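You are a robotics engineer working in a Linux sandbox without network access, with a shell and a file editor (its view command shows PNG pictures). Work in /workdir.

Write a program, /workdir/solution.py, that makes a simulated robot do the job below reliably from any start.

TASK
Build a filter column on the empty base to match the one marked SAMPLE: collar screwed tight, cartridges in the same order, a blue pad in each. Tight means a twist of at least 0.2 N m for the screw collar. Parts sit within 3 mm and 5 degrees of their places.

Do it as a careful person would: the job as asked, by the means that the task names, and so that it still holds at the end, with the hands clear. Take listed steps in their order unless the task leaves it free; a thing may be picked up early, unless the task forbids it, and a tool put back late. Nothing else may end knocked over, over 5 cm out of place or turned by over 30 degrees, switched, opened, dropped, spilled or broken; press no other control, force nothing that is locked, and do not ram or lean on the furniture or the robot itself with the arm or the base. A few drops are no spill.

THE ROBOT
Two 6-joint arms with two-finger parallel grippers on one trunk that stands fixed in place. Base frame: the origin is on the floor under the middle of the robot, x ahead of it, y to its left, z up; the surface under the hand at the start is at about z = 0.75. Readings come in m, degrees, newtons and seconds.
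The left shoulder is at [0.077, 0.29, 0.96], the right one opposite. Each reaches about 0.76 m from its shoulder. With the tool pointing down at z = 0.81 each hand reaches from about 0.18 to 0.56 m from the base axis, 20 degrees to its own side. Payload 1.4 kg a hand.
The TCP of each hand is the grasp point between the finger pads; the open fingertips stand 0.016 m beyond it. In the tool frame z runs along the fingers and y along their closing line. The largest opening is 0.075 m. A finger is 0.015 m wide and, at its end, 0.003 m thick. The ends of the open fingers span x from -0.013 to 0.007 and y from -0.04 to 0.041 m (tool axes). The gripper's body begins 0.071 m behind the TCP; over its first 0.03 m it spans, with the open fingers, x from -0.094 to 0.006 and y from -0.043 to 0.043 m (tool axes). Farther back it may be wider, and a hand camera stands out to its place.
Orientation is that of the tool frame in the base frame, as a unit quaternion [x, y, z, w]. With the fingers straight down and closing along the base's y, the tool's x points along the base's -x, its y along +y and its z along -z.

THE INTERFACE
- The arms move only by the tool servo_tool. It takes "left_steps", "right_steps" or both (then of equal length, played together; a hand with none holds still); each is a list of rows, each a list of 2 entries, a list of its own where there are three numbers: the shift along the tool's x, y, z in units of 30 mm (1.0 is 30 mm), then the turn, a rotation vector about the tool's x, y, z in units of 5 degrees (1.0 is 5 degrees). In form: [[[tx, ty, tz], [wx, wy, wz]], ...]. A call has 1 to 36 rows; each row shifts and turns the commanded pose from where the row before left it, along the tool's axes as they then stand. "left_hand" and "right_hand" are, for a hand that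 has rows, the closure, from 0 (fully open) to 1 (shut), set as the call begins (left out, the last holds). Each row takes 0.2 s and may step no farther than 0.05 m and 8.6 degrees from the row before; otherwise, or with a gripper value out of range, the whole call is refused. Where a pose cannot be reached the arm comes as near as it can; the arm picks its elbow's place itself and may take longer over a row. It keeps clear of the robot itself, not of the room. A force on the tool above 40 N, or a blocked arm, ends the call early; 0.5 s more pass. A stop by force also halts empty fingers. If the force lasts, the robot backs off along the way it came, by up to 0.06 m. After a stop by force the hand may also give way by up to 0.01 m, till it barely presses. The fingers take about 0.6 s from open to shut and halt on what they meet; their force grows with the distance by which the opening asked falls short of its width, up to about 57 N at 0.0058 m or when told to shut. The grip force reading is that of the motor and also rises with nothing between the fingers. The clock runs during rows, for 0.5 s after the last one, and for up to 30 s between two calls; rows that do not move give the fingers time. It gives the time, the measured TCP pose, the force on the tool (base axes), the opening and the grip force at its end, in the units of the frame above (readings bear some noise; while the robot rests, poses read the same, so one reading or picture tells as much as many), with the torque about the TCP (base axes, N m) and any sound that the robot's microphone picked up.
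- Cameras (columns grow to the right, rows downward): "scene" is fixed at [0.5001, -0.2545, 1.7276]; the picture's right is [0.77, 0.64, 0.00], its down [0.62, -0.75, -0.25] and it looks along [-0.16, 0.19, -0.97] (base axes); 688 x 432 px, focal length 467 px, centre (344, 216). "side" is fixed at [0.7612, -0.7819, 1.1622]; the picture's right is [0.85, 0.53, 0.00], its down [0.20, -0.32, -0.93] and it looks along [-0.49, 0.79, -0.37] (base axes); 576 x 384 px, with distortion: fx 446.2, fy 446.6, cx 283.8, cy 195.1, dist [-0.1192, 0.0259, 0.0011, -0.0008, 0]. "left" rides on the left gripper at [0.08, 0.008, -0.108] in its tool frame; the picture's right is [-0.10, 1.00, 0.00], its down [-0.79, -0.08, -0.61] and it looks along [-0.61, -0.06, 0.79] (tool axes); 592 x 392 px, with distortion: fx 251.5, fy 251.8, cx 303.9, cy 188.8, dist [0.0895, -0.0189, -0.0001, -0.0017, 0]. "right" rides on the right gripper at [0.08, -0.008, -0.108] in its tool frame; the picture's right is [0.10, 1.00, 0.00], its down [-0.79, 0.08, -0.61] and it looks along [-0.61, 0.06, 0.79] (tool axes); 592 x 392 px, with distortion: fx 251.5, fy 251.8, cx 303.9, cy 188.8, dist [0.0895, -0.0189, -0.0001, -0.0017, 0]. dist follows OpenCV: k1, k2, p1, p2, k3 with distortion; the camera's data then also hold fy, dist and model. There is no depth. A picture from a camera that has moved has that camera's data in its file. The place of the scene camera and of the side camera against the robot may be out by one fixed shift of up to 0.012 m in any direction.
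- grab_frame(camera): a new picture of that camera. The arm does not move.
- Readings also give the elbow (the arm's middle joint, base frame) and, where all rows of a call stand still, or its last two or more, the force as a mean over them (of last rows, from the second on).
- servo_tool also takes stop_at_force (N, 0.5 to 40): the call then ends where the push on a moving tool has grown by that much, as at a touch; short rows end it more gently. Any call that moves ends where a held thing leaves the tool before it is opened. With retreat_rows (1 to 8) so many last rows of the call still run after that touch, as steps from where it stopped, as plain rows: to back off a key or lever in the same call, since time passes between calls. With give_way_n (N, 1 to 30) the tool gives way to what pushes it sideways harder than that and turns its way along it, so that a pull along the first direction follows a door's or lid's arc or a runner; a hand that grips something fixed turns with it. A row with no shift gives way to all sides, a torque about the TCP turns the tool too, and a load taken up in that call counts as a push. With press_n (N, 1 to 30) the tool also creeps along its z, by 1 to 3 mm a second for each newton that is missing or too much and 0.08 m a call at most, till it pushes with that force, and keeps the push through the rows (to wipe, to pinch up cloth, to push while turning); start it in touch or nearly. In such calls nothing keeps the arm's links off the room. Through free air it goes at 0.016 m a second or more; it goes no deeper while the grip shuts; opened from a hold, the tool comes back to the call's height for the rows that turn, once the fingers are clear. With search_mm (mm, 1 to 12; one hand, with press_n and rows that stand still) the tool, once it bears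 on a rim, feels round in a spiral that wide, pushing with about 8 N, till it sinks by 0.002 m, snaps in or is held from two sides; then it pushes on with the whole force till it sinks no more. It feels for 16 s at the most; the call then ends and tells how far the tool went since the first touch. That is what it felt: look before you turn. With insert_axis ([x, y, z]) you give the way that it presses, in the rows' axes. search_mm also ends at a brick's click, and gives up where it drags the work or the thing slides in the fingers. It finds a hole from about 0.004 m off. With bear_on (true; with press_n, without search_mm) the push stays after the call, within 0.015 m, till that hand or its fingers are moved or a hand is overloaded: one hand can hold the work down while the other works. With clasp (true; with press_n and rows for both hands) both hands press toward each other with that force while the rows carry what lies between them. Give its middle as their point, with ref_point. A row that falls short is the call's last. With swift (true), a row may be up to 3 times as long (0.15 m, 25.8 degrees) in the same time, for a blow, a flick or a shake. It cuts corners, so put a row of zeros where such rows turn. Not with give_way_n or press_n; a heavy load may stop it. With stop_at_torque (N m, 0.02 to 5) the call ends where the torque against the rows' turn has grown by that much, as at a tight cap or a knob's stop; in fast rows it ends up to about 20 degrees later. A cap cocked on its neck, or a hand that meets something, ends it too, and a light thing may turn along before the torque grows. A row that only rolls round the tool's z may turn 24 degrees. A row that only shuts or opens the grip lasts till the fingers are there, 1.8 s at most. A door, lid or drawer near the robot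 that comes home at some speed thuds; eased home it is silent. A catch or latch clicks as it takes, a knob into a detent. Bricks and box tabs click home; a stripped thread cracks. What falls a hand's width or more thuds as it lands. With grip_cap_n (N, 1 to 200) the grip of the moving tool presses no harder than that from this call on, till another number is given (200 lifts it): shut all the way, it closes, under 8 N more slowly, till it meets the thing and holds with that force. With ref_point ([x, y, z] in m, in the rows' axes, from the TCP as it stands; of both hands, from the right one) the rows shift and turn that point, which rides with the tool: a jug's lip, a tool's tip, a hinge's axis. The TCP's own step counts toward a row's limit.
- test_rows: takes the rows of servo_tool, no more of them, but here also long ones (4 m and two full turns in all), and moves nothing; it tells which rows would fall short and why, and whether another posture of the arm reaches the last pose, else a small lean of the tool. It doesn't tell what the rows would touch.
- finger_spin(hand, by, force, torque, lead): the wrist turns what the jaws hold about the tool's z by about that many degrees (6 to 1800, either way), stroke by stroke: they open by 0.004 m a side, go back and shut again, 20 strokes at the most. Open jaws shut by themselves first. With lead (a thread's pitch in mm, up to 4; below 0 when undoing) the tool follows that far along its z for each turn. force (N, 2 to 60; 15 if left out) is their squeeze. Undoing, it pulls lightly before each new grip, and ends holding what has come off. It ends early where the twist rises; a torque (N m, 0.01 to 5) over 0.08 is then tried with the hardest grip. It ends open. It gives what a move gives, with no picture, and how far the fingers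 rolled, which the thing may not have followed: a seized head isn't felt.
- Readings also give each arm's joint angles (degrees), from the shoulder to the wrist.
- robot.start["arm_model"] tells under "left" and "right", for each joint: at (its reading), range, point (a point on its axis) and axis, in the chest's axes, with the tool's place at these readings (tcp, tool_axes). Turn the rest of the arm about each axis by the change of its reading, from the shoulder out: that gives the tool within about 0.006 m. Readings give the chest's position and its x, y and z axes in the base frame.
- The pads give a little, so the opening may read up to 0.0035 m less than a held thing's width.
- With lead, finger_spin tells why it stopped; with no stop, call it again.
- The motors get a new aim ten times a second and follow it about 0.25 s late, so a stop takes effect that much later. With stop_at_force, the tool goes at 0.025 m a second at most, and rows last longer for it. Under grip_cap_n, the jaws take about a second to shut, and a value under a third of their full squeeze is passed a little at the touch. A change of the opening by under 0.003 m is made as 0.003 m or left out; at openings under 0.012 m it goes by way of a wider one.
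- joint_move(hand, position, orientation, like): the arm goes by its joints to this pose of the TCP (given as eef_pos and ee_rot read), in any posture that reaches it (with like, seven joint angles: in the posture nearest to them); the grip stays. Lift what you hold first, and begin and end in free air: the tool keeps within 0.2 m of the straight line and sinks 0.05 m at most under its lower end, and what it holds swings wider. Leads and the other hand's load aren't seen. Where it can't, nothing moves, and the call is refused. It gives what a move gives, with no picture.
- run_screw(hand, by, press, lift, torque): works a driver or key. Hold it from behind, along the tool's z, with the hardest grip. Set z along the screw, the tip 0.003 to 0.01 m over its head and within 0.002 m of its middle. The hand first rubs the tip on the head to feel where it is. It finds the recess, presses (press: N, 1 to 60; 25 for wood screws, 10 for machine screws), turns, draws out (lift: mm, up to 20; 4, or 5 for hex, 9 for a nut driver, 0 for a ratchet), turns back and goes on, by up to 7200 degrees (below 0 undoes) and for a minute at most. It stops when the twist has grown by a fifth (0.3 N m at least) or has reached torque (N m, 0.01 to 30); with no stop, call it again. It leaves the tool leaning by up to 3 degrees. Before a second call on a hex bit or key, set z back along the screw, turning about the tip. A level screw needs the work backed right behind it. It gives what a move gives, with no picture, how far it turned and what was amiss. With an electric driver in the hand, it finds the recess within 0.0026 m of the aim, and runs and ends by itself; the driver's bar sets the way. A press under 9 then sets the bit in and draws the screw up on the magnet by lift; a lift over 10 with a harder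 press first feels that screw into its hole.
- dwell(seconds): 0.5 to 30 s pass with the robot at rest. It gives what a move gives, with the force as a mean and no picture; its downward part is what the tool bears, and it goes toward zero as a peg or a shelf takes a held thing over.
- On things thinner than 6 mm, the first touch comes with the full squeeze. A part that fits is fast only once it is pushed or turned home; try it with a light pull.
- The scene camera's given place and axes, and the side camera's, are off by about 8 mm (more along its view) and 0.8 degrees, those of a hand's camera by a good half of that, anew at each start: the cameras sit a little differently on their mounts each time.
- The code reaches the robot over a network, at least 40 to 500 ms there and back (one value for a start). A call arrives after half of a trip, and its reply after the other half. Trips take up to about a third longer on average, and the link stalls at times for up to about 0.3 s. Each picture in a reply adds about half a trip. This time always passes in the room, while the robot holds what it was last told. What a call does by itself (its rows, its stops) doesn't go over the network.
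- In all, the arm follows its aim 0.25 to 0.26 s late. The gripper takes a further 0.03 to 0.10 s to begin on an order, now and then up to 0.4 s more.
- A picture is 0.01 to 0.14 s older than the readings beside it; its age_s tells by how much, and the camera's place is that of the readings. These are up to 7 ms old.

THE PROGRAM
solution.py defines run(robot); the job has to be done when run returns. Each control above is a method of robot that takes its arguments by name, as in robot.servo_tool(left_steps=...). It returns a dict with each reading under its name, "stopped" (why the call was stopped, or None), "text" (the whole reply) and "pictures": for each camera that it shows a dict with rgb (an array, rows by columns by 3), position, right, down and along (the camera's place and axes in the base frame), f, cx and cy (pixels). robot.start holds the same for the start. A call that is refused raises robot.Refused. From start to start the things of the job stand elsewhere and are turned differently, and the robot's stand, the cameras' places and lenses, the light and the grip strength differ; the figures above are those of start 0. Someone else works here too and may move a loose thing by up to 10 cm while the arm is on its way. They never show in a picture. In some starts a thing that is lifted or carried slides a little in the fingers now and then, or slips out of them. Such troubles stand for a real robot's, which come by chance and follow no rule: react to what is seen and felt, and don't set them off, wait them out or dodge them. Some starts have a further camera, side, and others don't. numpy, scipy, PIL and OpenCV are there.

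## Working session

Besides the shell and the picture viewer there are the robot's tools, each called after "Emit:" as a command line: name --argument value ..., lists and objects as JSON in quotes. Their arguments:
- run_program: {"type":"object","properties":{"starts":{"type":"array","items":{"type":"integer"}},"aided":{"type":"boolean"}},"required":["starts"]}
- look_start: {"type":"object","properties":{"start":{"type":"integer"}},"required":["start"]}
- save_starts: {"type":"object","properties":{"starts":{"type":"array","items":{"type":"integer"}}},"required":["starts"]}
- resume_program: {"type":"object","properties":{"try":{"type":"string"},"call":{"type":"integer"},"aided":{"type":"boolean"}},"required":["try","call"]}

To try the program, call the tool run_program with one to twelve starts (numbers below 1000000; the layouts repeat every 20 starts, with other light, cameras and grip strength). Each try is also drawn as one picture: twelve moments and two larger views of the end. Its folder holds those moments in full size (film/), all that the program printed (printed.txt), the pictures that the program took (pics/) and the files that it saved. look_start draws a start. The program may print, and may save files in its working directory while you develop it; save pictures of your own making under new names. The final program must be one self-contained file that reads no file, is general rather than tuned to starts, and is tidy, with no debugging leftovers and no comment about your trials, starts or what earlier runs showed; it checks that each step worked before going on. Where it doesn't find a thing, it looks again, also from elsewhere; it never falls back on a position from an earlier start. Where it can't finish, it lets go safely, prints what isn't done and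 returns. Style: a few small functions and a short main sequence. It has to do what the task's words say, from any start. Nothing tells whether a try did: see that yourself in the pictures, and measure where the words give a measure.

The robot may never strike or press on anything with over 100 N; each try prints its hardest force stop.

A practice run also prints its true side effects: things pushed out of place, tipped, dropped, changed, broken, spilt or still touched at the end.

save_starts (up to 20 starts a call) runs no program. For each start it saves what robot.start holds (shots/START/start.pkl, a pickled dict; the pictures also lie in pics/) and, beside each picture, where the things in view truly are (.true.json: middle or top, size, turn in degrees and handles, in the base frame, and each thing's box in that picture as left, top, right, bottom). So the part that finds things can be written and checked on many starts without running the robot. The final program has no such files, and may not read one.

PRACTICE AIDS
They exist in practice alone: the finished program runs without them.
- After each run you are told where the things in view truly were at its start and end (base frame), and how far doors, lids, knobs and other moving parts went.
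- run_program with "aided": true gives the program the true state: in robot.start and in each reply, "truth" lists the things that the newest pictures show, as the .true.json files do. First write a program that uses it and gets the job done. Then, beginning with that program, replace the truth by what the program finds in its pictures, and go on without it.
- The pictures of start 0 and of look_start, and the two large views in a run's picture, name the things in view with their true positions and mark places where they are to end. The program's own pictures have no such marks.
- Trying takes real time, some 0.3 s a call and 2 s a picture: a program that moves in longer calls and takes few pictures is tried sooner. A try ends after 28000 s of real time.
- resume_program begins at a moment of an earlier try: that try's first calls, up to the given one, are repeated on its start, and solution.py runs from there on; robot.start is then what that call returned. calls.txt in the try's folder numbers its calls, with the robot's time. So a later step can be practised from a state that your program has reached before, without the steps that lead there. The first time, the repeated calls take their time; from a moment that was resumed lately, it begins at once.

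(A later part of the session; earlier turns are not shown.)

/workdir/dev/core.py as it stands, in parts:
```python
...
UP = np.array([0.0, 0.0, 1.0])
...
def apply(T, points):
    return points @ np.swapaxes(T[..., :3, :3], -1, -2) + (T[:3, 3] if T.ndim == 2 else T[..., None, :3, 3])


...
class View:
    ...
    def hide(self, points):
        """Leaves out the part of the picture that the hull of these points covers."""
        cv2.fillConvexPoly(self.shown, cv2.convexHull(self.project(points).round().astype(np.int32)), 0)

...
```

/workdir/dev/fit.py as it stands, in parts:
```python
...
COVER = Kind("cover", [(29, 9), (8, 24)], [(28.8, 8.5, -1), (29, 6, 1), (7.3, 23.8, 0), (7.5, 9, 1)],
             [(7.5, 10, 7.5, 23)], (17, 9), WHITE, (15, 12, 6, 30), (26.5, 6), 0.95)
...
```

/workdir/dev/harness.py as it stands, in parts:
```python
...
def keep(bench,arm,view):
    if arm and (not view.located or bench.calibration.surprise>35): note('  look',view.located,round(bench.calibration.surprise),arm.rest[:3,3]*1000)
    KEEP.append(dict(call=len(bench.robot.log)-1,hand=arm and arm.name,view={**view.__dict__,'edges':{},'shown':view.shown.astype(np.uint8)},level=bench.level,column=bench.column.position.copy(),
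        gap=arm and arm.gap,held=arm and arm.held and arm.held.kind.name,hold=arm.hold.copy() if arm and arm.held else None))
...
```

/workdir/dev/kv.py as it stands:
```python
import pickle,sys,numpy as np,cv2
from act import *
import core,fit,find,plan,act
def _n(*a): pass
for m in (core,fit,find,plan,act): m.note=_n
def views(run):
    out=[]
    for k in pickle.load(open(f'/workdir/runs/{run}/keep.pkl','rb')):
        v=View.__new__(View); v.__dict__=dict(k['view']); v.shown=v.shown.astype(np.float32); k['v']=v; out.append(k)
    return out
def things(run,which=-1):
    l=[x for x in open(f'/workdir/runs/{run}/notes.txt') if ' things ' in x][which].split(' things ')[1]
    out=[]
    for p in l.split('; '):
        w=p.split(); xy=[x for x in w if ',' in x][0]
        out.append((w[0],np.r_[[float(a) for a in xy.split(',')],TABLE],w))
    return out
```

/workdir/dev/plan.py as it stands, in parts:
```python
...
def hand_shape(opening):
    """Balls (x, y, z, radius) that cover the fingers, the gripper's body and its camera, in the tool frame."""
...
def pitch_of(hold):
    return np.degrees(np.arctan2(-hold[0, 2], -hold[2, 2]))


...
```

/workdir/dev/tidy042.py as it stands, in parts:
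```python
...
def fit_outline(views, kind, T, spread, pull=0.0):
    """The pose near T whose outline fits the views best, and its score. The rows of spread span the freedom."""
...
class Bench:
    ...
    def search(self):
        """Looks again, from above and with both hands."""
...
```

Emit:
run_program --starts '[320,321,322,323,324,325,326,327,332,334]'

```text
start 320: the program ran to its end; ended at 1095 s after 622 calls; force stops 0; side effects: none; picture: runs/054_start320/film.png
truly, at the start (base frame, m): column base middle [0.541, -0.086, 0.778], turned 68.0 degrees; quartz cartridge middle [0.351, -0.353, 0.772], turned 175.0 degrees; strainer pad middle [0.42, -0.079, 0.754], turned -40.0 degrees; carbon cartridge middle [0.406, -0.158, 0.772], turned -71.0 degrees; strainer pad middle [0.397, 0.012, 0.754], turned -170.0 degrees; porcelain cartridge middle [0.5, -0.211, 0.772], turned 151.0 degrees; strainer pad middle [0.362, 0.249, 0.754], turned -1.0 degrees; granite cartridge middle [0.38, -0.257, 0.772], turned 110.0 degrees; strainer pad middle [0.391, 0.125, 0.754], turned 50.0 degrees; filling hopper middle [0.316, 0.109, 0.769], turned -104.0 degrees; dust cover middle [0.437, -0.379, 0.762], turned 11.0 degrees; screw collar middle [0.322, -0.116, 0.761], turned -96.0 degrees; sample column middle [0.482, 0.254, 0.88], turned -116.0 degrees
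truly, at the end (base frame, m): column base middle [0.541, -0.086, 0.778], turned 67.0 degrees; quartz cartridge middle [0.541, -0.086, 0.832], turned -155.0 degrees; strainer pad middle [0.542, -0.085, 0.912], turned -61.0 degrees; carbon cartridge middle [0.541, -0.086, 0.868], turned -72.0 degrees; strainer pad middle [0.541, -0.086, 0.876], turned 168.0 degrees; porcelain cartridge middle [0.541, -0.085, 0.904], turned 161.0 degrees; strainer pad middle [0.54, -0.086, 0.948], turned -15.0 degrees; granite cartridge middle [0.541, -0.085, 0.94], turned 120.0 degrees; strainer pad middle [0.542, -0.086, 0.84], turned 29.0 degrees; filling hopper middle [0.541, -0.085, 0.973], turned -144.0 degrees; dust cover middle [0.542, -0.085, 0.997], turned 40.0 degrees; screw collar middle [0.541, -0.086, 0.807], turned 70.0 degrees; sample column middle [0.482, 0.254, 0.88], turned -116.0 degrees
truly, parts that move: lamp button slides from 0 (shut) to 3 (open) mm: -0 at the start, -0 to -0 on the way, -0 at the end; lamp head turns from 0 (shut) to 45 (open) degrees: -0 at the start, -0 to -0 on the way, -0 at the end
The column is built.

start 321: the program ran to its end; ended at 1323 s after 651 calls; force stops 0; side effects: none; picture: runs/054_start321/film.png
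truly, at the start (base frame, m): column base middle [0.544, -0.007, 0.778], turned -21.0 degrees; quartz cartridge middle [0.38, -0.208, 0.772], turned 16.0 degrees; strainer pad middle [0.37, 0.269, 0.754], turned 56.0 degrees; carbon cartridge middle [0.45, -0.134, 0.772], turned 141.0 degrees; strainer pad middle [0.363, 0.189, 0.754], turned 164.0 degrees; porcelain cartridge middle [0.467, -0.232, 0.772], turned 120.0 degrees; strainer pad middle [0.602, 0.127, 0.754], turned -16.0 degrees; granite cartridge middle [0.499, -0.325, 0.772], turned 55.0 degrees; strainer pad middle [0.313, 0.114, 0.754], turned 97.0 degrees; filling hopper middle [0.498, 0.152, 0.769], turned -17.0 degrees; dust cover middle [0.358, -0.079, 0.762], turned 7.0 degrees; screw collar middle [0.342, 0.033, 0.761], turned -72.0 degrees; sample column middle [0.468, 0.304, 0.88], turned -89.0 degrees; porcelain sand sachet middle [0.625, -0.29, 0.758]
truly, at the end (base frame, m): column base middle [0.544, -0.007, 0.778], turned -22.0 degrees; quartz cartridge middle [0.544, -0.007, 0.832], turned 25.0 degrees; strainer pad middle [0.543, -0.006, 0.948], turned 26.0 degrees; carbon cartridge middle [0.544, -0.007, 0.868], turned 152.0 degrees; strainer pad middle [0.544, -0.008, 0.912], turned 134.0 degrees; porcelain cartridge middle [0.543, -0.007, 0.904], turned 140.0 degrees; strainer pad middle [0.543, -0.007, 0.84], turned -61.0 degrees; granite cartridge middle [0.544, -0.007, 0.94], turned 86.0 degrees; strainer pad middle [0.544, -0.006, 0.876], turned 61.0 degrees; filling hopper middle [0.544, -0.007, 0.973], turned -37.0 degrees; dust cover middle [0.544, -0.008, 0.997], turned -13.0 degrees; screw collar middle [0.544, -0.007, 0.807], turned 92.0 degrees; sample column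 middle [0.468, 0.304, 0.88], turned -89.0 degrees; foam disc middle [0.633, -0.564, 0.767], turned 83.0 degrees; quartz sand sachet middle [0.641, -0.501, 0.759]; filter tube middle [0.648, -0.566, 0.769], turned 83.0 degrees
truly, parts that move: lamp button slides from 0 (shut) to 3 (open) mm: -0 at the start, -0 to -0 on the way, -0 at the end; lamp head turns from 0 (shut) to 45 (open) degrees: -0 at the start, -0 to -0 on the way, -0 at the end
The column is built.

start 322: the program ran to its end; ended at 1108 s after 626 calls; force stops 0; side effects: none; picture: runs/054_start322/film.png
truly, at the start (base frame, m): column base middle [0.535, -0.132, 0.778], turned 178.0 degrees; quartz cartridge middle [0.377, -0.446, 0.772], turned -68.0 degrees; strainer pad middle [0.369, -0.091, 0.754], turned 136.0 degrees; carbon cartridge middle [0.405, -0.323, 0.772], turned 177.0 degrees; strainer pad middle [0.457, 0.248, 0.754], turned -83.0 degrees; porcelain cartridge middle [0.434, -0.219, 0.772], turned 120.0 degrees; strainer pad middle [0.344, 0.108, 0.754], turned -118.0 degrees; granite cartridge middle [0.458, -0.412, 0.772], turned 170.0 degrees; strainer pad middle [0.349, 0.181, 0.754], turned 101.0 degrees; filling hopper middle [0.406, 0.017, 0.769], turned 76.0 degrees; dust cover middle [0.346, -0.177, 0.762], turned -87.0 degrees; screw collar middle [0.325, -0.005, 0.761], turned -1.0 degrees; sample column middle [0.489, 0.148, 0.88], turned -91.0 degrees; porcelain sand sachet middle [0.625, -0.39, 0.758]; small bag middle [0.7, -0.267, 0.753], turned -94.0 degrees
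truly, at the end (base frame, m): column base middle [0.533, -0.132, 0.778], turned 175.0 degrees; quartz cartridge middle [0.533, -0.132, 0.832], turned -28.0 degrees; strainer pad middle [0.532, -0.132, 0.876], turned 117.0 degrees; carbon cartridge middle [0.532, -0.133, 0.868], turned -163.0 degrees; strainer pad middle [0.533, -0.133, 0.84], turned -96.0 degrees; porcelain cartridge middle [0.533, -0.133, 0.904], turned 130.0 degrees; strainer pad middle [0.532, -0.132, 0.912], turned -157.0 degrees; granite cartridge middle [0.534, -0.133, 0.94], turned -161.0 degrees; strainer pad middle [0.533, -0.134, 0.948], turned 61.0 degrees; filling hopper middle [0.534, -0.133, 0.973], turned 55.0 degrees; dust cover middle [0.535, -0.133, 0.997], turned -107.0 degrees; screw collar middle [0.533, -0.132, 0.807], turned 158.0 degrees; sample column middle [0.489, 0.148, 0.88], turned -91.0 degrees; porcelain sand sachet middle [0.625, -0.39, 0.758]
truly, parts that move: lamp button slides from 0 (shut) to 3 (open) mm: -0 at the start, -0 to -0 on the way, -0 at the end; lamp head turns from 0 (shut) to 45 (open) degrees: -0 at the start, -0 to -0 on the way, -0 at the end
The column is built.

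start 323: the program ran to its end; ended at 993 s after 572 calls; force stops 0; side effects: none; picture: runs/054_start323/film.png
truly, at the start (base frame, m): column base middle [0.559, -0.144, 0.778], turned 146.0 degrees; quartz cartridge middle [0.492, -0.408, 0.772], turned 118.0 degrees; strainer pad middle [0.357, 0.081, 0.754], turned 167.0 degrees; carbon cartridge middle [0.497, -0.273, 0.772], turned -48.0 degrees; strainer pad middle [0.351, -0.046, 0.754], turned -105.0 degrees; porcelain cartridge middle [0.374, -0.289, 0.772], turned -84.0 degrees; strainer pad middle [0.417, 0.212, 0.754], turned 157.0 degrees; granite cartridge middle [0.576, -0.267, 0.772], turned 38.0 degrees; strainer pad middle [0.358, 0.231, 0.754], turned 91.0 degrees; filling hopper middle [0.539, -0.005, 0.769], turned -116.0 degrees; dust cover middle [0.391, -0.179, 0.762], turned -28.0 degrees; screw collar middle [0.442, 0.02, 0.761], turned 114.0 degrees; sample column middle [0.514, 0.162, 0.88], turned -87.0 degrees
truly, at the end (base frame, m): column base middle [0.56, -0.144, 0.778], turned 146.0 degrees; quartz cartridge middle [0.56, -0.145, 0.832], turned 147.0 degrees; strainer pad middle [0.559, -0.144, 0.84], turned 137.0 degrees; carbon cartridge middle [0.56, -0.144, 0.868], turned -28.0 degrees; strainer pad middle [0.56, -0.145, 0.876], turned -126.0 degrees; porcelain cartridge middle [0.56, -0.145, 0.904], turned -66.0 degrees; strainer pad middle [0.56, -0.145, 0.948], turned 118.0 degrees; granite cartridge middle [0.56, -0.145, 0.94], turned 58.0 degrees; strainer pad middle [0.561, -0.145, 0.912], turned 42.0 degrees; filling hopper middle [0.56, -0.144, 0.973], turned -126.0 degrees; dust cover middle [0.56, -0.144, 0.997], turned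 -27.0 degrees; screw collar middle [0.56, -0.144, 0.807], turned -82.0 degrees
truly, parts that move: lamp button slides from 0 (shut) to 3 (open) mm: -0 at the start, -0 to -0 on the way, -0 at the end; lamp head turns from 0 (shut) to 45 (open) degrees: -0 at the start, -0 to -0 on the way, -0 at the end
The column is built.

start 324: the program ran to its end; ended at 1123 s after 614 calls; force stops 0; side effects: none; picture: runs/054_start324/film.png
truly, at the start (base frame, m): column base middle [0.531, -0.071, 0.778], turned -105.0 degrees; quartz cartridge middle [0.508, -0.358, 0.772], turned -148.0 degrees; strainer pad middle [0.432, 0.309, 0.754], turned -2.0 degrees; carbon cartridge middle [0.345, -0.202, 0.772], turned 108.0 degrees; strainer pad middle [0.448, 0.2, 0.754], turned 120.0 degrees; porcelain cartridge middle [0.476, -0.238, 0.772], turned 154.0 degrees; strainer pad middle [0.393, 0.373, 0.754], turned 161.0 degrees; granite cartridge middle [0.52, 0.038, 0.772], turned -146.0 degrees; strainer pad middle [0.364, 0.135, 0.754], turned -2.0 degrees; filling hopper middle [0.435, 0.111, 0.769], turned -109.0 degrees; dust cover middle [0.412, -0.005, 0.762], turned -117.0 degrees; screw collar middle [0.403, -0.092, 0.761], turned 85.0 degrees; sample column middle [0.542, 0.221, 0.88], turned -88.0 degrees
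truly, at the end (base frame, m): column base middle [0.531, -0.071, 0.778], turned -106.0 degrees; quartz cartridge middle [0.531, -0.071, 0.832], turned -108.0 degrees; strainer pad middle [0.531, -0.07, 0.876], turned -40.0 degrees; carbon cartridge middle [0.531, -0.071, 0.868], turned 118.0 degrees; strainer pad middle [0.531, -0.07, 0.912], turned 91.0 degrees; porcelain cartridge middle [0.531, -0.071, 0.904], turned 174.0 degrees; strainer pad middle [0.531, -0.071, 0.84], turned 104.0 degrees; strainer pad middle [0.53, -0.071, 0.948], turned -2.0 degrees; filling hopper middle [0.532, -0.071, 0.973], turned -135.0 degrees; dust cover middle [0.532, -0.071, 0.997], turned -127.0 degrees; screw collar middle [0.531, -0.071, 0.807], turned -93.0 degrees; sample column middle [0.542, 0.221, 0.88], turned -88.0 degrees
truly, parts that move: lamp button slides from 0 (shut) to 3 (open) mm: -0 at the start, -0 to -0 on the way, -0 at the end; lamp head turns from 0 (shut) to 45 (open) degrees: -0 at the start, -0 to -0 on the way, -0 at the end
The column is built.

start 325: the program ran to its end; ended at 1046 s after 599 calls; force stops 0; side effects: none; picture: runs/054_start325/film.png
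truly, at the start (base frame, m): column base middle [0.484, -0.029, 0.778], turned 66.0 degrees; quartz cartridge middle [0.417, -0.22, 0.772], turned -121.0 degrees; strainer pad middle [0.449, 0.127, 0.754], turned 142.0 degrees; carbon cartridge middle [0.396, -0.15, 0.772], turned 175.0 degrees; strainer pad middle [0.366, 0.13, 0.754], turned 121.0 degrees; porcelain cartridge middle [0.479, -0.326, 0.772], turned 33.0 degrees; strainer pad middle [0.57, 0.104, 0.754], turned -117.0 degrees; granite cartridge middle [0.507, -0.182, 0.772], turned -142.0 degrees; strainer pad middle [0.435, 0.266, 0.754], turned -38.0 degrees; filling hopper middle [0.36, -0.029, 0.769], turned 89.0 degrees; dust cover middle [0.587, -0.224, 0.762], turned 107.0 degrees; screw collar middle [0.366, 0.047, 0.761], turned -86.0 degrees; sample column middle [0.545, 0.205, 0.88], turned -90.0 degrees
truly, at the end (base frame, m): column base middle [0.483, -0.03, 0.778], turned 65.0 degrees; quartz cartridge middle [0.483, -0.03, 0.832], turned -51.0 degrees; strainer pad middle [0.482, -0.031, 0.876], turned 122.0 degrees; carbon cartridge middle [0.482, -0.031, 0.868], turned -176.0 degrees; strainer pad middle [0.484, -0.031, 0.84], turned 107.0 degrees; porcelain cartridge middle [0.483, -0.03, 0.904], turned 63.0 degrees; strainer pad middle [0.483, -0.029, 0.948], turned -179.0 degrees; granite cartridge middle [0.483, -0.03, 0.94], turned -122.0 degrees; strainer pad middle [0.483, -0.031, 0.912], turned -37.0 degrees; filling hopper middle [0.483, -0.03, 0.973], turned 19.0 degrees; dust cover middle [0.483, -0.03, 0.997], turned 127.0 degrees; screw collar middle [0.483, -0.03, 0.807], turned 64.0 degrees; sample column middle [0.545, 0.205, 0.88], turned -90.0 degrees
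truly, parts that move: lamp button slides from 0 (shut) to 3 (open) mm: -0 at the start, -0 to -0 on the way, -0 at the end; lamp head turns from 0 (shut) to 45 (open) degrees: -0 at the start, -0 to -0 on the way, -0 at the end
Mishap: the pad is not where it was.
The column is built.

start 326: the program ran to its end; ended at 1089 s after 629 calls; force stops 0; side effects: none; picture: runs/054_start326/film.png
truly, at the start (base frame, m): column base middle [0.546, -0.052, 0.778], turned -3.0 degrees; quartz cartridge middle [0.379, -0.297, 0.772], turned -65.0 degrees; strainer pad middle [0.376, 0.32, 0.754], turned 32.0 degrees; carbon cartridge middle [0.475, -0.259, 0.772], turned 143.0 degrees; strainer pad middle [0.644, 0.106, 0.754], turned 175.0 degrees; porcelain cartridge middle [0.435, -0.162, 0.772], turned -9.0 degrees; strainer pad middle [0.376, 0.082, 0.754], turned 47.0 degrees; granite cartridge middle [0.527, -0.153, 0.772], turned -20.0 degrees; strainer pad middle [0.459, 0.16, 0.754], turned -15.0 degrees; filling hopper middle [0.559, 0.085, 0.769], turned 24.0 degrees; dust cover middle [0.368, -0.051, 0.762], turned -101.0 degrees; screw collar middle [0.455, 0.061, 0.761], turned -74.0 degrees; sample column middle [0.485, 0.282, 0.88], turned -82.0 degrees; porcelain sand sachet middle [0.675, -0.29, 0.758]; jar lid middle [0.715, -0.368, 0.805], turned -90.0 degrees
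truly, at the end (base frame, m): column base middle [0.546, -0.052, 0.778], turned -4.0 degrees; quartz cartridge middle [0.546, -0.053, 0.832], turned -34.0 degrees; strainer pad middle [0.546, -0.053, 0.876], turned 32.0 degrees; carbon cartridge middle [0.546, -0.053, 0.868], turned 162.0 degrees; strainer pad middle [0.545, -0.052, 0.84], turned 146.0 degrees; porcelain cartridge middle [0.546, -0.053, 0.904], turned 0.0 degrees; strainer pad middle [0.545, -0.052, 0.912], turned 26.0 degrees; granite cartridge middle [0.546, -0.053, 0.94], turned -40.0 degrees; strainer pad middle [0.546, -0.054, 0.948], turned -36.0 degrees; filling hopper middle [0.546, -0.053, 0.973], turned 14.0 degrees; dust cover middle [0.546, -0.053, 0.997], turned -111.0 degrees; screw collar middle [0.546, -0.052, 0.807], turned 101.0 degrees; sample column middle [0.485, 0.282, 0.88], turned -82.0 degrees
truly, parts that move: lamp button slides from 0 (shut) to 3 (open) mm: -0 at the start, -0 to -0 on the way, -0 at the end; lamp head turns from 0 (shut) to 45 (open) degrees: -0 at the start, -0 to -0 on the way, -0 at the end
The column is built.

start 327: the program ran to its end; ended at 1113 s after 613 calls; force stops 0; side effects: none; picture: runs/054_start327/film.png
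truly, at the start (base frame, m): column base middle [0.527, -0.135, 0.778], turned -167.0 degrees; quartz cartridge middle [0.423, -0.24, 0.772], turned -174.0 degrees; strainer pad middle [0.4, 0.001, 0.754], turned 75.0 degrees; carbon cartridge middle [0.365, -0.331, 0.772], turned 15.0 degrees; strainer pad middle [0.645, 0.042, 0.754], turned -161.0 degrees; porcelain cartridge middle [0.507, -0.243, 0.772], turned -173.0 degrees; strainer pad middle [0.38, 0.201, 0.754], turned -139.0 degrees; granite cartridge middle [0.406, -0.442, 0.772], turned -75.0 degrees; strainer pad middle [0.384, 0.118, 0.754], turned -98.0 degrees; filling hopper middle [0.537, 0.001, 0.769], turned -4.0 degrees; dust cover middle [0.458, -0.337, 0.762], turned 22.0 degrees; screw collar middle [0.396, -0.137, 0.761], turned -45.0 degrees; sample column middle [0.545, 0.105, 0.88], turned -90.0 degrees
truly, at the end (base frame, m): column base middle [0.526, -0.136, 0.778], turned -170.0 degrees; quartz cartridge middle [0.525, -0.137, 0.832], turned -164.0 degrees; strainer pad middle [0.525, -0.136, 0.876], turned 53.0 degrees; carbon cartridge middle [0.525, -0.136, 0.868], turned 44.0 degrees; strainer pad middle [0.526, -0.137, 0.948], turned 139.0 degrees; porcelain cartridge middle [0.525, -0.137, 0.904], turned -144.0 degrees; strainer pad middle [0.526, -0.136, 0.912], turned -174.0 degrees; granite cartridge middle [0.526, -0.137, 0.94], turned -36.0 degrees; strainer pad middle [0.526, -0.136, 0.84], turned -125.0 degrees; filling hopper middle [0.526, -0.137, 0.973], turned -35.0 degrees; dust cover middle [0.526, -0.136, 0.997], turned 52.0 degrees; screw collar middle [0.526, -0.136, 0.807], turned 127.0 degrees
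truly, parts that move: lamp button slides from 0 (shut) to 3 (open) mm: -0 at the start, -0 to -0 on the way, -0 at the end; lamp head turns from 0 (shut) to 45 (open) degrees: -0 at the start, -0 to -0 on the way, -0 at the end
The column is built.

start 332: the program ran to its end; ended at 1259 s after 656 calls; force stops 0; side effects: none; picture: runs/054_start332/film.png
truly, at the start (base frame, m): column base middle [0.589, -0.092, 0.778], turned -69.0 degrees; quartz cartridge middle [0.377, -0.324, 0.772], turned -178.0 degrees; strainer pad middle [0.495, 0.054, 0.754], turned 20.0 degrees; carbon cartridge middle [0.38, -0.221, 0.772], turned 102.0 degrees; strainer pad middle [0.362, 0.341, 0.754], turned -33.0 degrees; porcelain cartridge middle [0.524, -0.227, 0.772], turned 128.0 degrees; strainer pad middle [0.568, 0.129, 0.754], turned 63.0 degrees; granite cartridge middle [0.449, -0.16, 0.772], turned -116.0 degrees; strainer pad middle [0.374, 0.279, 0.754], turned -17.0 degrees; filling hopper middle [0.484, 0.138, 0.769], turned -104.0 degrees; dust cover middle [0.455, -0.061, 0.762], turned 5.0 degrees; screw collar middle [0.381, 0.052, 0.761], turned 69.0 degrees; sample column middle [0.488, 0.272, 0.88], turned -70.0 degrees
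truly, at the end (base frame, m): column base middle [0.589, -0.091, 0.778], turned -68.0 degrees; quartz cartridge middle [0.589, -0.09, 0.832], turned -158.0 degrees; strainer pad middle [0.589, -0.09, 0.876], turned 1.0 degrees; carbon cartridge middle [0.589, -0.091, 0.868], turned 112.0 degrees; strainer pad middle [0.588, -0.09, 0.84], turned -74.0 degrees; porcelain cartridge middle [0.59, -0.091, 0.904], turned 137.0 degrees; strainer pad middle [0.589, -0.091, 0.948], turned 19.0 degrees; granite cartridge middle [0.59, -0.091, 0.94], turned -116.0 degrees; strainer pad middle [0.59, -0.09, 0.912], turned -58.0 degrees; filling hopper middle [0.589, -0.09, 0.973], turned -133.0 degrees; dust cover middle [0.589, -0.09, 0.997], turned -5.0 degrees; screw collar middle [0.589, -0.091, 0.807], turned -140.0 degrees; sample column middle [0.488, 0.272, 0.88], turned -70.0 degrees
truly, parts that move: lamp button slides from 0 (shut) to 3 (open) mm: -0 at the start, -0 to -0 on the way, -0 at the end; lamp head turns from 0 (shut) to 45 (open) degrees: -0 at the start, -0 to -0 on the way, -0 at the end
The column is built.

start 334: the program ran to its end; ended at 1217 s after 731 calls; force stops 0; side effects: none; picture: runs/054_start334/film.png
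truly, at the start (base frame, m): column base middle [0.587, 0.05, 0.778], turned 71.0 degrees; quartz cartridge middle [0.414, -0.195, 0.772], turned 172.0 degrees; strainer pad middle [0.466, 0.144, 0.754], turned 51.0 degrees; carbon cartridge middle [0.424, -0.086, 0.772], turned 143.0 degrees; strainer pad middle [0.411, 0.296, 0.754], turned 88.0 degrees; porcelain cartridge middle [0.522, -0.112, 0.772], turned 94.0 degrees; strainer pad middle [0.387, 0.085, 0.754], turned -126.0 degrees; granite cartridge middle [0.496, -0.292, 0.772], turned 13.0 degrees; strainer pad middle [0.416, 0.222, 0.754], turned -69.0 degrees; filling hopper middle [0.572, 0.183, 0.769], turned 159.0 degrees; dust cover middle [0.527, -0.182, 0.762], turned 86.0 degrees; screw collar middle [0.448, 0.012, 0.761], turned -7.0 degrees; sample column middle [0.543, 0.302, 0.88], turned -92.0 degrees
truly, at the end (base frame, m): column base middle [0.588, 0.05, 0.778], turned 70.0 degrees; quartz cartridge middle [0.587, 0.049, 0.832], turned -178.0 degrees; strainer pad middle [0.588, 0.048, 0.948], turned 46.0 degrees; carbon cartridge middle [0.588, 0.049, 0.868], turned 144.0 degrees; strainer pad middle [0.587, 0.048, 0.876], turned 51.0 degrees; porcelain cartridge middle [0.588, 0.049, 0.904], turned 72.0 degrees; strainer pad middle [0.588, 0.049, 0.912], turned -131.0 degrees; granite cartridge middle [0.589, 0.049, 0.94], turned 41.0 degrees; strainer pad middle [0.587, 0.049, 0.84], turned -89.0 degrees; filling hopper middle [0.589, 0.048, 0.973], turned 120.0 degrees; dust cover middle [0.589, 0.049, 0.997], turned 106.0 degrees; screw collar middle [0.588, 0.05, 0.807], turned 158.0 degrees; sample column middle [0.543, 0.302, 0.88], turned -92.0 degrees
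truly, parts that move: lamp button slides from 0 (shut) to 3 (open) mm: -0 at the start, -0 to -0 on the way, -0 at the end; lamp head turns from 0 (shut) to 45 (open) degrees: -0 at the start, -0 to -0 on the way, -0 at the end
Mishap: the left arm was stopped: stopped in row 9 (left hand): the held thing left the tool; the commanded pose is now the measured one.
The column is built.
```

```bash
cd /workdir/dev; python - <<'P'
import glob,re,numpy as np
tips=[];es=[]
for f in sorted(glob.glob('../runs/054*/notes.txt')):
    L=open(f).read().split('\n')
    for i,l in enumerate(L):
        if 'eased' in l:
            m=re.search(r'\) \[(.*?)\] depth (\S+)',L[i-1]); z=float(m[1].split()[2]); tips.append(round(z+float(m[2])+6,1)); es.append(float(l.split()[-1]))
print(sorted(tips)); print(min(es))
P
grep -h "sits pad" ../runs/054*/notes.txt | wc -l; grep -B6 -A3 TROUBLE ../runs/054_start334/notes.txt | grep -v "  d \|refind" | cut -c1-160
cat > t_cov3.py <<'P'
from kv import *
from job import *
import job,glob,types,sys,re
from multiprocessing import Pool
job.note=lambda *a:0
C2=copy(COVER); C2.rings=COVER.rings+[(26.5,0.2,1)]
def one(run):
    V=[k for k in views(run) if k['held']=='cover']; out=[]
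    if len(V)<3: return None
    V=V[-3:]
    for kind in (COVER,C2):
        # same prior for each: nominal hold at the pitch of the first
        res=[]
        for k in V:
            v=k['v']; v.shown=np.ones_like(v.shown); balls=hand_shape(k['gap']); fingers=balls[balls[:,3]==0,:3]; roots=fingers[fingers[:,2]<-0.05]
            for points in (fingers[fingers[:,1]>0],fingers[fingers[:,1]<0],np.vstack([roots,roots-0.04*UP])): v.hide(apply(v.tool,points))
            hold=V[0]['hold']; T=v.tool@hold; across,up,none=v.tool[:3,1],T[:3,2],np.zeros(3)
            tilt=np.r_[np.cross(across,T[:3,3]-v.tool[:3,3]),across]
            T,s=fit_outline([v],kind,T,[np.r_[0.003*up,none]],0.02)
            z=(hold[:3,:3].T@(np.linalg.inv(v.tool)@T-hold)[:3,3])[2]*1000
            T2,s2=fit_outline([v],kind,T,np.array([np.r_[0.0008*np.cross(across,up),none],np.r_[0.001*up,none],0.025*tilt]),0.03)
            d=hold[:3,:3].T@(np.linalg.inv(v.tool)@T2-hold)[:3,3]*1000
            res.append((z,s,d[0],d[2],s2))
        out.append(res)
    return run,pitch_of(V[0]['hold']),np.array(out)
runs=[r.split('/')[2] for r in sorted(glob.glob('../runs/0[345]*/keep.pkl')) if 35<=int(r[8:11]) and int(r[8:11]) not in (48,49,50,51)]
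with Pool(4) as p: R=[r for r in p.map(one,runs) if r]
np.set_printoptions(precision=1,suppress=True,linewidth=200)
for r,p,o in R:
    if np.ptp(o[:,:,[0,2,3]],axis=1).max()>1.5: print(r,round(p),'z',o[0,:,0],o[1,:,0],'x',o[0,:,2],o[1,:,2],'s',o[0,:,1],o[1,:,1])
A=np.array([o for _,_,o in R]); print(len(A),np.ptp(A,axis=2).mean(0).round(2).tolist(),A[...,1].min(),A[:,:,:,1].mean((0,2)))
P
time python t_cov3.py
```

```text
[2.0, 2.3, 3.1, 3.1, 3.2, 3.2, 3.3, 3.3, 3.5, 3.6, 3.8, 3.9, 3.9, 3.9, 4.0, 4.3, 4.7, 4.7, 4.7, 4.8, 4.8, 4.9, 5.0, 5.0, 5.2, 5.4, 5.6, 5.6, 6.0, 6.0, 6.1, 6.2, 6.4, 6.5, 6.5, 6.5, 6.5, 6.5, 6.6, 6.7]
35.0
40
[442]  at [-0.52 -2.07  0.44] [-0.    0.39 -0.12]
[444] TROUBLE the left arm was stopped: stopped in row 9 (left hand): the held thing left the tool; the commanded pose is now the measured one
[465]    band [ 0.48 -0.29  0.75] [ 0.76 -0.02  0.01] white
[477] fetch pad None [0.37 0.08 0.75] left cost 2.6 yaw -30 pitch 40.0 False 814.1
[480]  confirm pad None True [2.28] [ 0.96 -0.44  0.  ]
036_start215 55 z [-4.2  0.1  0.3] [ 0.4 -0.1  0.1] x [0.2 0.2 0.2] [0.6 0.8 0.8] s [0.7 1.3 1.2] [0.7 1.5 1.4]
036_start234 50 z [ 1.3 -5.4  2.2] [-0.4 -0.2 -0.2] x [-0.6 -0.2 -0.6] [0.4 0.2 0.3] s [1.  1.1 1. ] [1.  1.7 1.3]
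036_start235 55 z [2.6 0.8 0.9] [0.5 0.7 0.8] x [-0.6  0.1  0.1] [-0.3  0.5  0.4] s [1.2 1.9 1.9] [1.2 1.8 1.7]
037_start255 55 z [1.5 1.3 1.3] [-0.2 -0.8 -6.9] x [-0.3 -0.4 -0.2] [ 0.3  0.3 -0.5] s [1.1 0.9 1. ] [0.9 1.1 1.2]
039_start252 50 z [1.8 0.2 0.4] [1.6 0.1 0.2] x [ 0.2 -0.3 -0.4] [0.2 0.1 0.2] s [0.6 1.6 1.6] [0.6 1.7 1.6]
039_start256 29 z [ 0.4 -2.1 -2.2] [0.9 0.4 0.3] x [0.1 0.9 1.3] [0.  0.1 0.2] s [1.1 0.8 1. ] [1.1 1.1 1.4]
040_start266 49 z [0.7 2.2 0.7] [0.8 0.8 0.4] x [-0.3 -0.8 -0.6] [-0.3 -0.6  0.5] s [1.  1.  1.1] [0.9 1.1 1.5]
040_start269 35 z [0.9 0.9 1. ] [1.5 1.  1.1] x [ 0.5 -0.5  1.1] [0.9 0.4 0.5] s [1.2 1.6 1.4] [1.2 1.7 1.7]
041_start275 55 z [1.7 0.  0.1] [ 0.  -0.2 -0. ] x [-0.   0.5  0.5] [0.5 0.8 0.8] s [1.  1.4 1.4] [1.  1.6 1.4]
045_start295 56 z [ 1.8  0.  -5.9] [ 0.  -0.1 -0.3] x [-0.4 -0.2 -0.3] [0.8 0.6 0.7] s [0.8 1.1 1.1] [1.  1.3 1.4]
047_start315 55 z [2.  0.3 0.3] [7.4 0.2 0.3] x [-0.4  0.3  0.4] [-0.7  0.5  0.5] s [1.2 1.7 1.8] [1.3 1.7 1.8]
052_start311 40 z [3.3 0.6 0.7] [0.7 0.7 0.7] x [ 1.  -0.3  0.1] [-0.2  0.2  0.5] s [0.8 1.9 1.7] [1.  1.7 1.9]
052_start314 50 z [ 1.6 -0.2  0. ] [ 1.5 -0.1 -0.1] x [-0.3 -0.9 -0.6] [-0.5  0.  -0. ] s [1.3 1.2 1.8] [0.9 1.6 1.8]
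053_start314 50 z [ 2.9  0.1 -5.1] [0.3 0.3 0. ] x [ 0.1 -0.7  0.5] [ 0.9 -0.1  0.4] s [1.1 1.3 1.1] [1.2 1.6 1.6]
054_start327 35 z [0.5 0.4 0.4] [0.7 0.5 1. ] x [-0.2  0.2  0.5] [2.  0.3 0.2] s [1.1 1.6 1.4] [0.9 1.4 1.6]
054_start334 51 z [0.  0.1 0.4] [-1.8 -1.8 -0.3] x [-0.6 -0.5 -0.1] [0.9 0.7 0.4] s [1.3 1.3 1.2] [1.1 1.3 1.1]
87 [[0.69, 0.4, 0.5, 0.89, 0.41], [0.47, 0.67, 0.51, 0.47, 0.72]] 0.5524321594026842 [1.3 1.3]
real	1m7.029s
user	1m5.024s
sys	0m9.579s
```

```bash
cd /workdir/dev; mkdir -p bak054; cp core.py fit.py find.py plan.py act.py job.py bak054/; ./final.sh; cat head.txt; cat find.py; grep -n "open(\|pickle\|import \|truth" ../solution.py; cp ../solution.py tidy055.py
```

```text
undefined set() unused ['run']
1718 ../solution.py
"""Builds a filter column on the empty base to match the sample.

The hand cameras locate themselves on the patterned table cloth, which corrects the soft arms' readings.
Parts are found by colour and outline. Each is gripped, seen in the fingers, lowered into place and checked there.
"""
from fit import *

# ---------------------------------------------------------------- finding things

GRID = 0.002
FLOOR = np.eye(6)[:2]


def tint_of(colours):
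    """Brightness, blueness and greenness of colours that are given as shares of white."""
    r, g, b = np.moveaxis(colours, -1, 0)
    return np.stack([(r + g + b) / 3, (b - r) / (r + g + b + 0.2), (2 * g - r - b) / (r + g + b + 0.2)], -1)


def colour_name(tint, dark):
    bright, blue, green = tint
    return "yellow" if blue < -0.09 else "green" if green > 0.055 else "black" if bright < dark else "white"


def around(image, radius, width=None):
    """The mean of a map over a disc, or over a ring of that width, about each of its points."""
    size = int(radius / GRID) + 3
    distance = GRID * np.hypot(*np.mgrid[-size:size + 1, -size:size + 1])
    kernel = (distance <= radius) if width is None else (np.abs(distance - radius) <= width / 2)
    return cv2.filter2D(image.astype(np.float32), -1, kernel / kernel.sum())


class Chart:
    """A view laid flat on the table: where it shows the cloth, and its colours against the cloth's white."""

    def __init__(self, view):
        self.view, self.eye = view, view.T[:3, 3]
        self.points, colours, self.seen = from_above(view, min(1.0, 2.6 * (self.eye[2] - TABLE)), GRID)
        self.seen &= sample(view.shown, view.project(self.points)) > 0.9
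        marks = np.zeros(self.seen.shape)
        marks[self.cells(on_table(view.T, view.corners))] = 1
        self.cloth = around(marks, 0.018) > 1e-4
        colours = cv2.GaussianBlur(colours, (0, 0), 1.0)
        grey = colours.mean(2)
        mean = around(grey, 0.009)
        spread = np.sqrt(np.maximum(around(grey * grey, 0.009) - mean ** 2, 0))
        near = around(marks, 0.012) > 1e-4
        self.white = self.spread_out(colours, near & (grey > mean + 0.8 * spread))
        self.pattern = spread / (self.spread_out(spread[..., None], near)[..., 0] + 1)
        self.tint = tint_of(colours / (self.white + 1))

    @staticmethod
    def spread_out(values, known):
        weighted = np.dstack([values * known[..., None], known]).astype(np.float32)
        weighted = cv2.blur(cv2.blur(weighted, (35, 35)), (35, 35)) + 0.01 * weighted.mean((0, 1)) + 1e-9
        return weighted[..., :-1] / weighted[..., -1:]

    def cells(self, points):
        """Where points appear in the chart, held within its border."""
        flat = self.eye + (points - self.eye) * (self.eye[2] - TABLE) / np.maximum(self.eye[2] - points[..., 2:], 1e-3)
        index = np.clip((flat - self.points[0, 0])[..., :2] / GRID, 0, np.array(self.seen.shape) - 1).round().astype(int)
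        return index[..., 0], index[..., 1]

    def blot(self, thing):
        """Leaves out what a thing covers."""
        for corners in thing.hulls() if thing.found else []:
            hull = cv2.convexHull(np.stack(self.cells(corners)[::-1], -1).astype(np.int32))
            self.seen = self.seen & (cv2.fillConvexPoly(np.ones(self.seen.shape, np.uint8), hull, 0) > 0)

    def bare(self, thing):
        """Whether plain cloth shows where the thing should be."""
        cells = self.cells(thing.position + circle(0.004, min(thing.kind.height, 0.026), 4))
        within = all(0 < index.min() and index.max() < size - 1 for index, size in zip(cells, self.seen.shape))
        return within and self.seen[cells].all() and self.cloth[cells].all() and self.pattern[cells].min() > 0.75

    def candidates(self, kind):
        """Places on the table where a part of this kind would match the colours, each with its outline's score."""
        radius, height = np.array(kind.face) / 1000
        if self.eye[2] < TABLE + height + 0.04:
            return []
        scale = (self.eye[2] - TABLE) / (self.eye[2] - TABLE - height)
        low, high = np.array(kind.tint).T
        match = self.seen & ((self.tint[..., :2] > low) & (self.tint[..., :2] < high)).all(2)
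        match &= (kind.blue | (self.pattern < 0.4)) & (self.tint[..., 2] < 0.1)
        good = around(match, radius * scale, 0.004) > kind.share
        good &= around(match, (kind.radius + 0.012) * scale, 0.004) < 0.3
        if kind.name == "column":
            good &= around(self.cloth, 0.03) < 0.1
        places = self.eye + (self.points[good] - self.eye) / scale - height * UP
        places = places[places[:, 0] < 0.78]
        places = places[around(self.cloth, kind.radius + 0.025, 0.02)[self.cells(places)] > 0.3]
        found = []
        tiles = (places[:, :2] // 0.05) @ [1, 1000]
        for tile in np.unique(tiles):
            here = places[tiles == tile]
            changes = np.c_[here - here.mean(0), np.zeros((len(here), 3))]
            scores = outline_scores(self.view, kind, pose(position=here.mean(0)), changes, 0.8 if self.eye[2] > 1.4 else 1.6)
            found.append((scores.max(), Thing(kind, here[scores.argmax()])))
        return found

    def detect(self, kinds, least=0.5):
        found = []
        for score, thing in sorted(sum(map(self.candidates, kinds), []), key=lambda entry: -entry[0]):
            alone = all(apart(thing.position, other.position) > 0.9 * (thing.kind.radius + other.kind.radius) for other in found)
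            if score > least and alone:
                thing.score, thing.seen_from = score, np.linalg.norm(thing.position - self.eye)
                found.append(thing)
        return found

    def band(self, position):
        """The tint of the band of the cartridge there, or None if the view does not show it well."""
        toward = self.eye - position
        out = circle(1, 0, 72)
        facing = 0.021 * out[out @ toward > 0.35 * np.hypot(*toward[:2])]
        pixels = self.view.project(position + np.vstack([facing + z * UP for z in (0.0095, 0.011, 0.0125)]))
        if np.linalg.norm(toward) > 0.34 or toward[2] > 2.2 * np.hypot(*toward[:2]) or sample(self.view.shown, pixels).mean() < 0.9:
            return None
        bright, blue, green = tint_of(sample(self.view.rgb, pixels) / self.white[self.cells(np.r_[position[:2], TABLE])]).T
        return np.array([np.percentile(bright, 25), np.median(blue), np.percentile(green, 70)])

    def colour(self, cartridge):
        """The colour of a loose cartridge. Its filling tells black from white better than the lettered band does."""
        band = self.band(cartridge.position)
        if band is not None:
            band[0] = (band[0] + np.median(self.tint[self.cells(cartridge.position + circle(0.006, 0.026))][:, 0])) / 2
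            note('   band', cartridge.position, band, colour_name(band, 0.44))  # dbg
            return colour_name(band, 0.44)
        return None
6:from contextlib import suppress
7:from copy import copy
8:from itertools import accumulate, chain, islice
10:import cv2
11:import numpy as np
12:from scipy.spatial import cKDTree
13:from scipy.spatial.transform import Rotation
```

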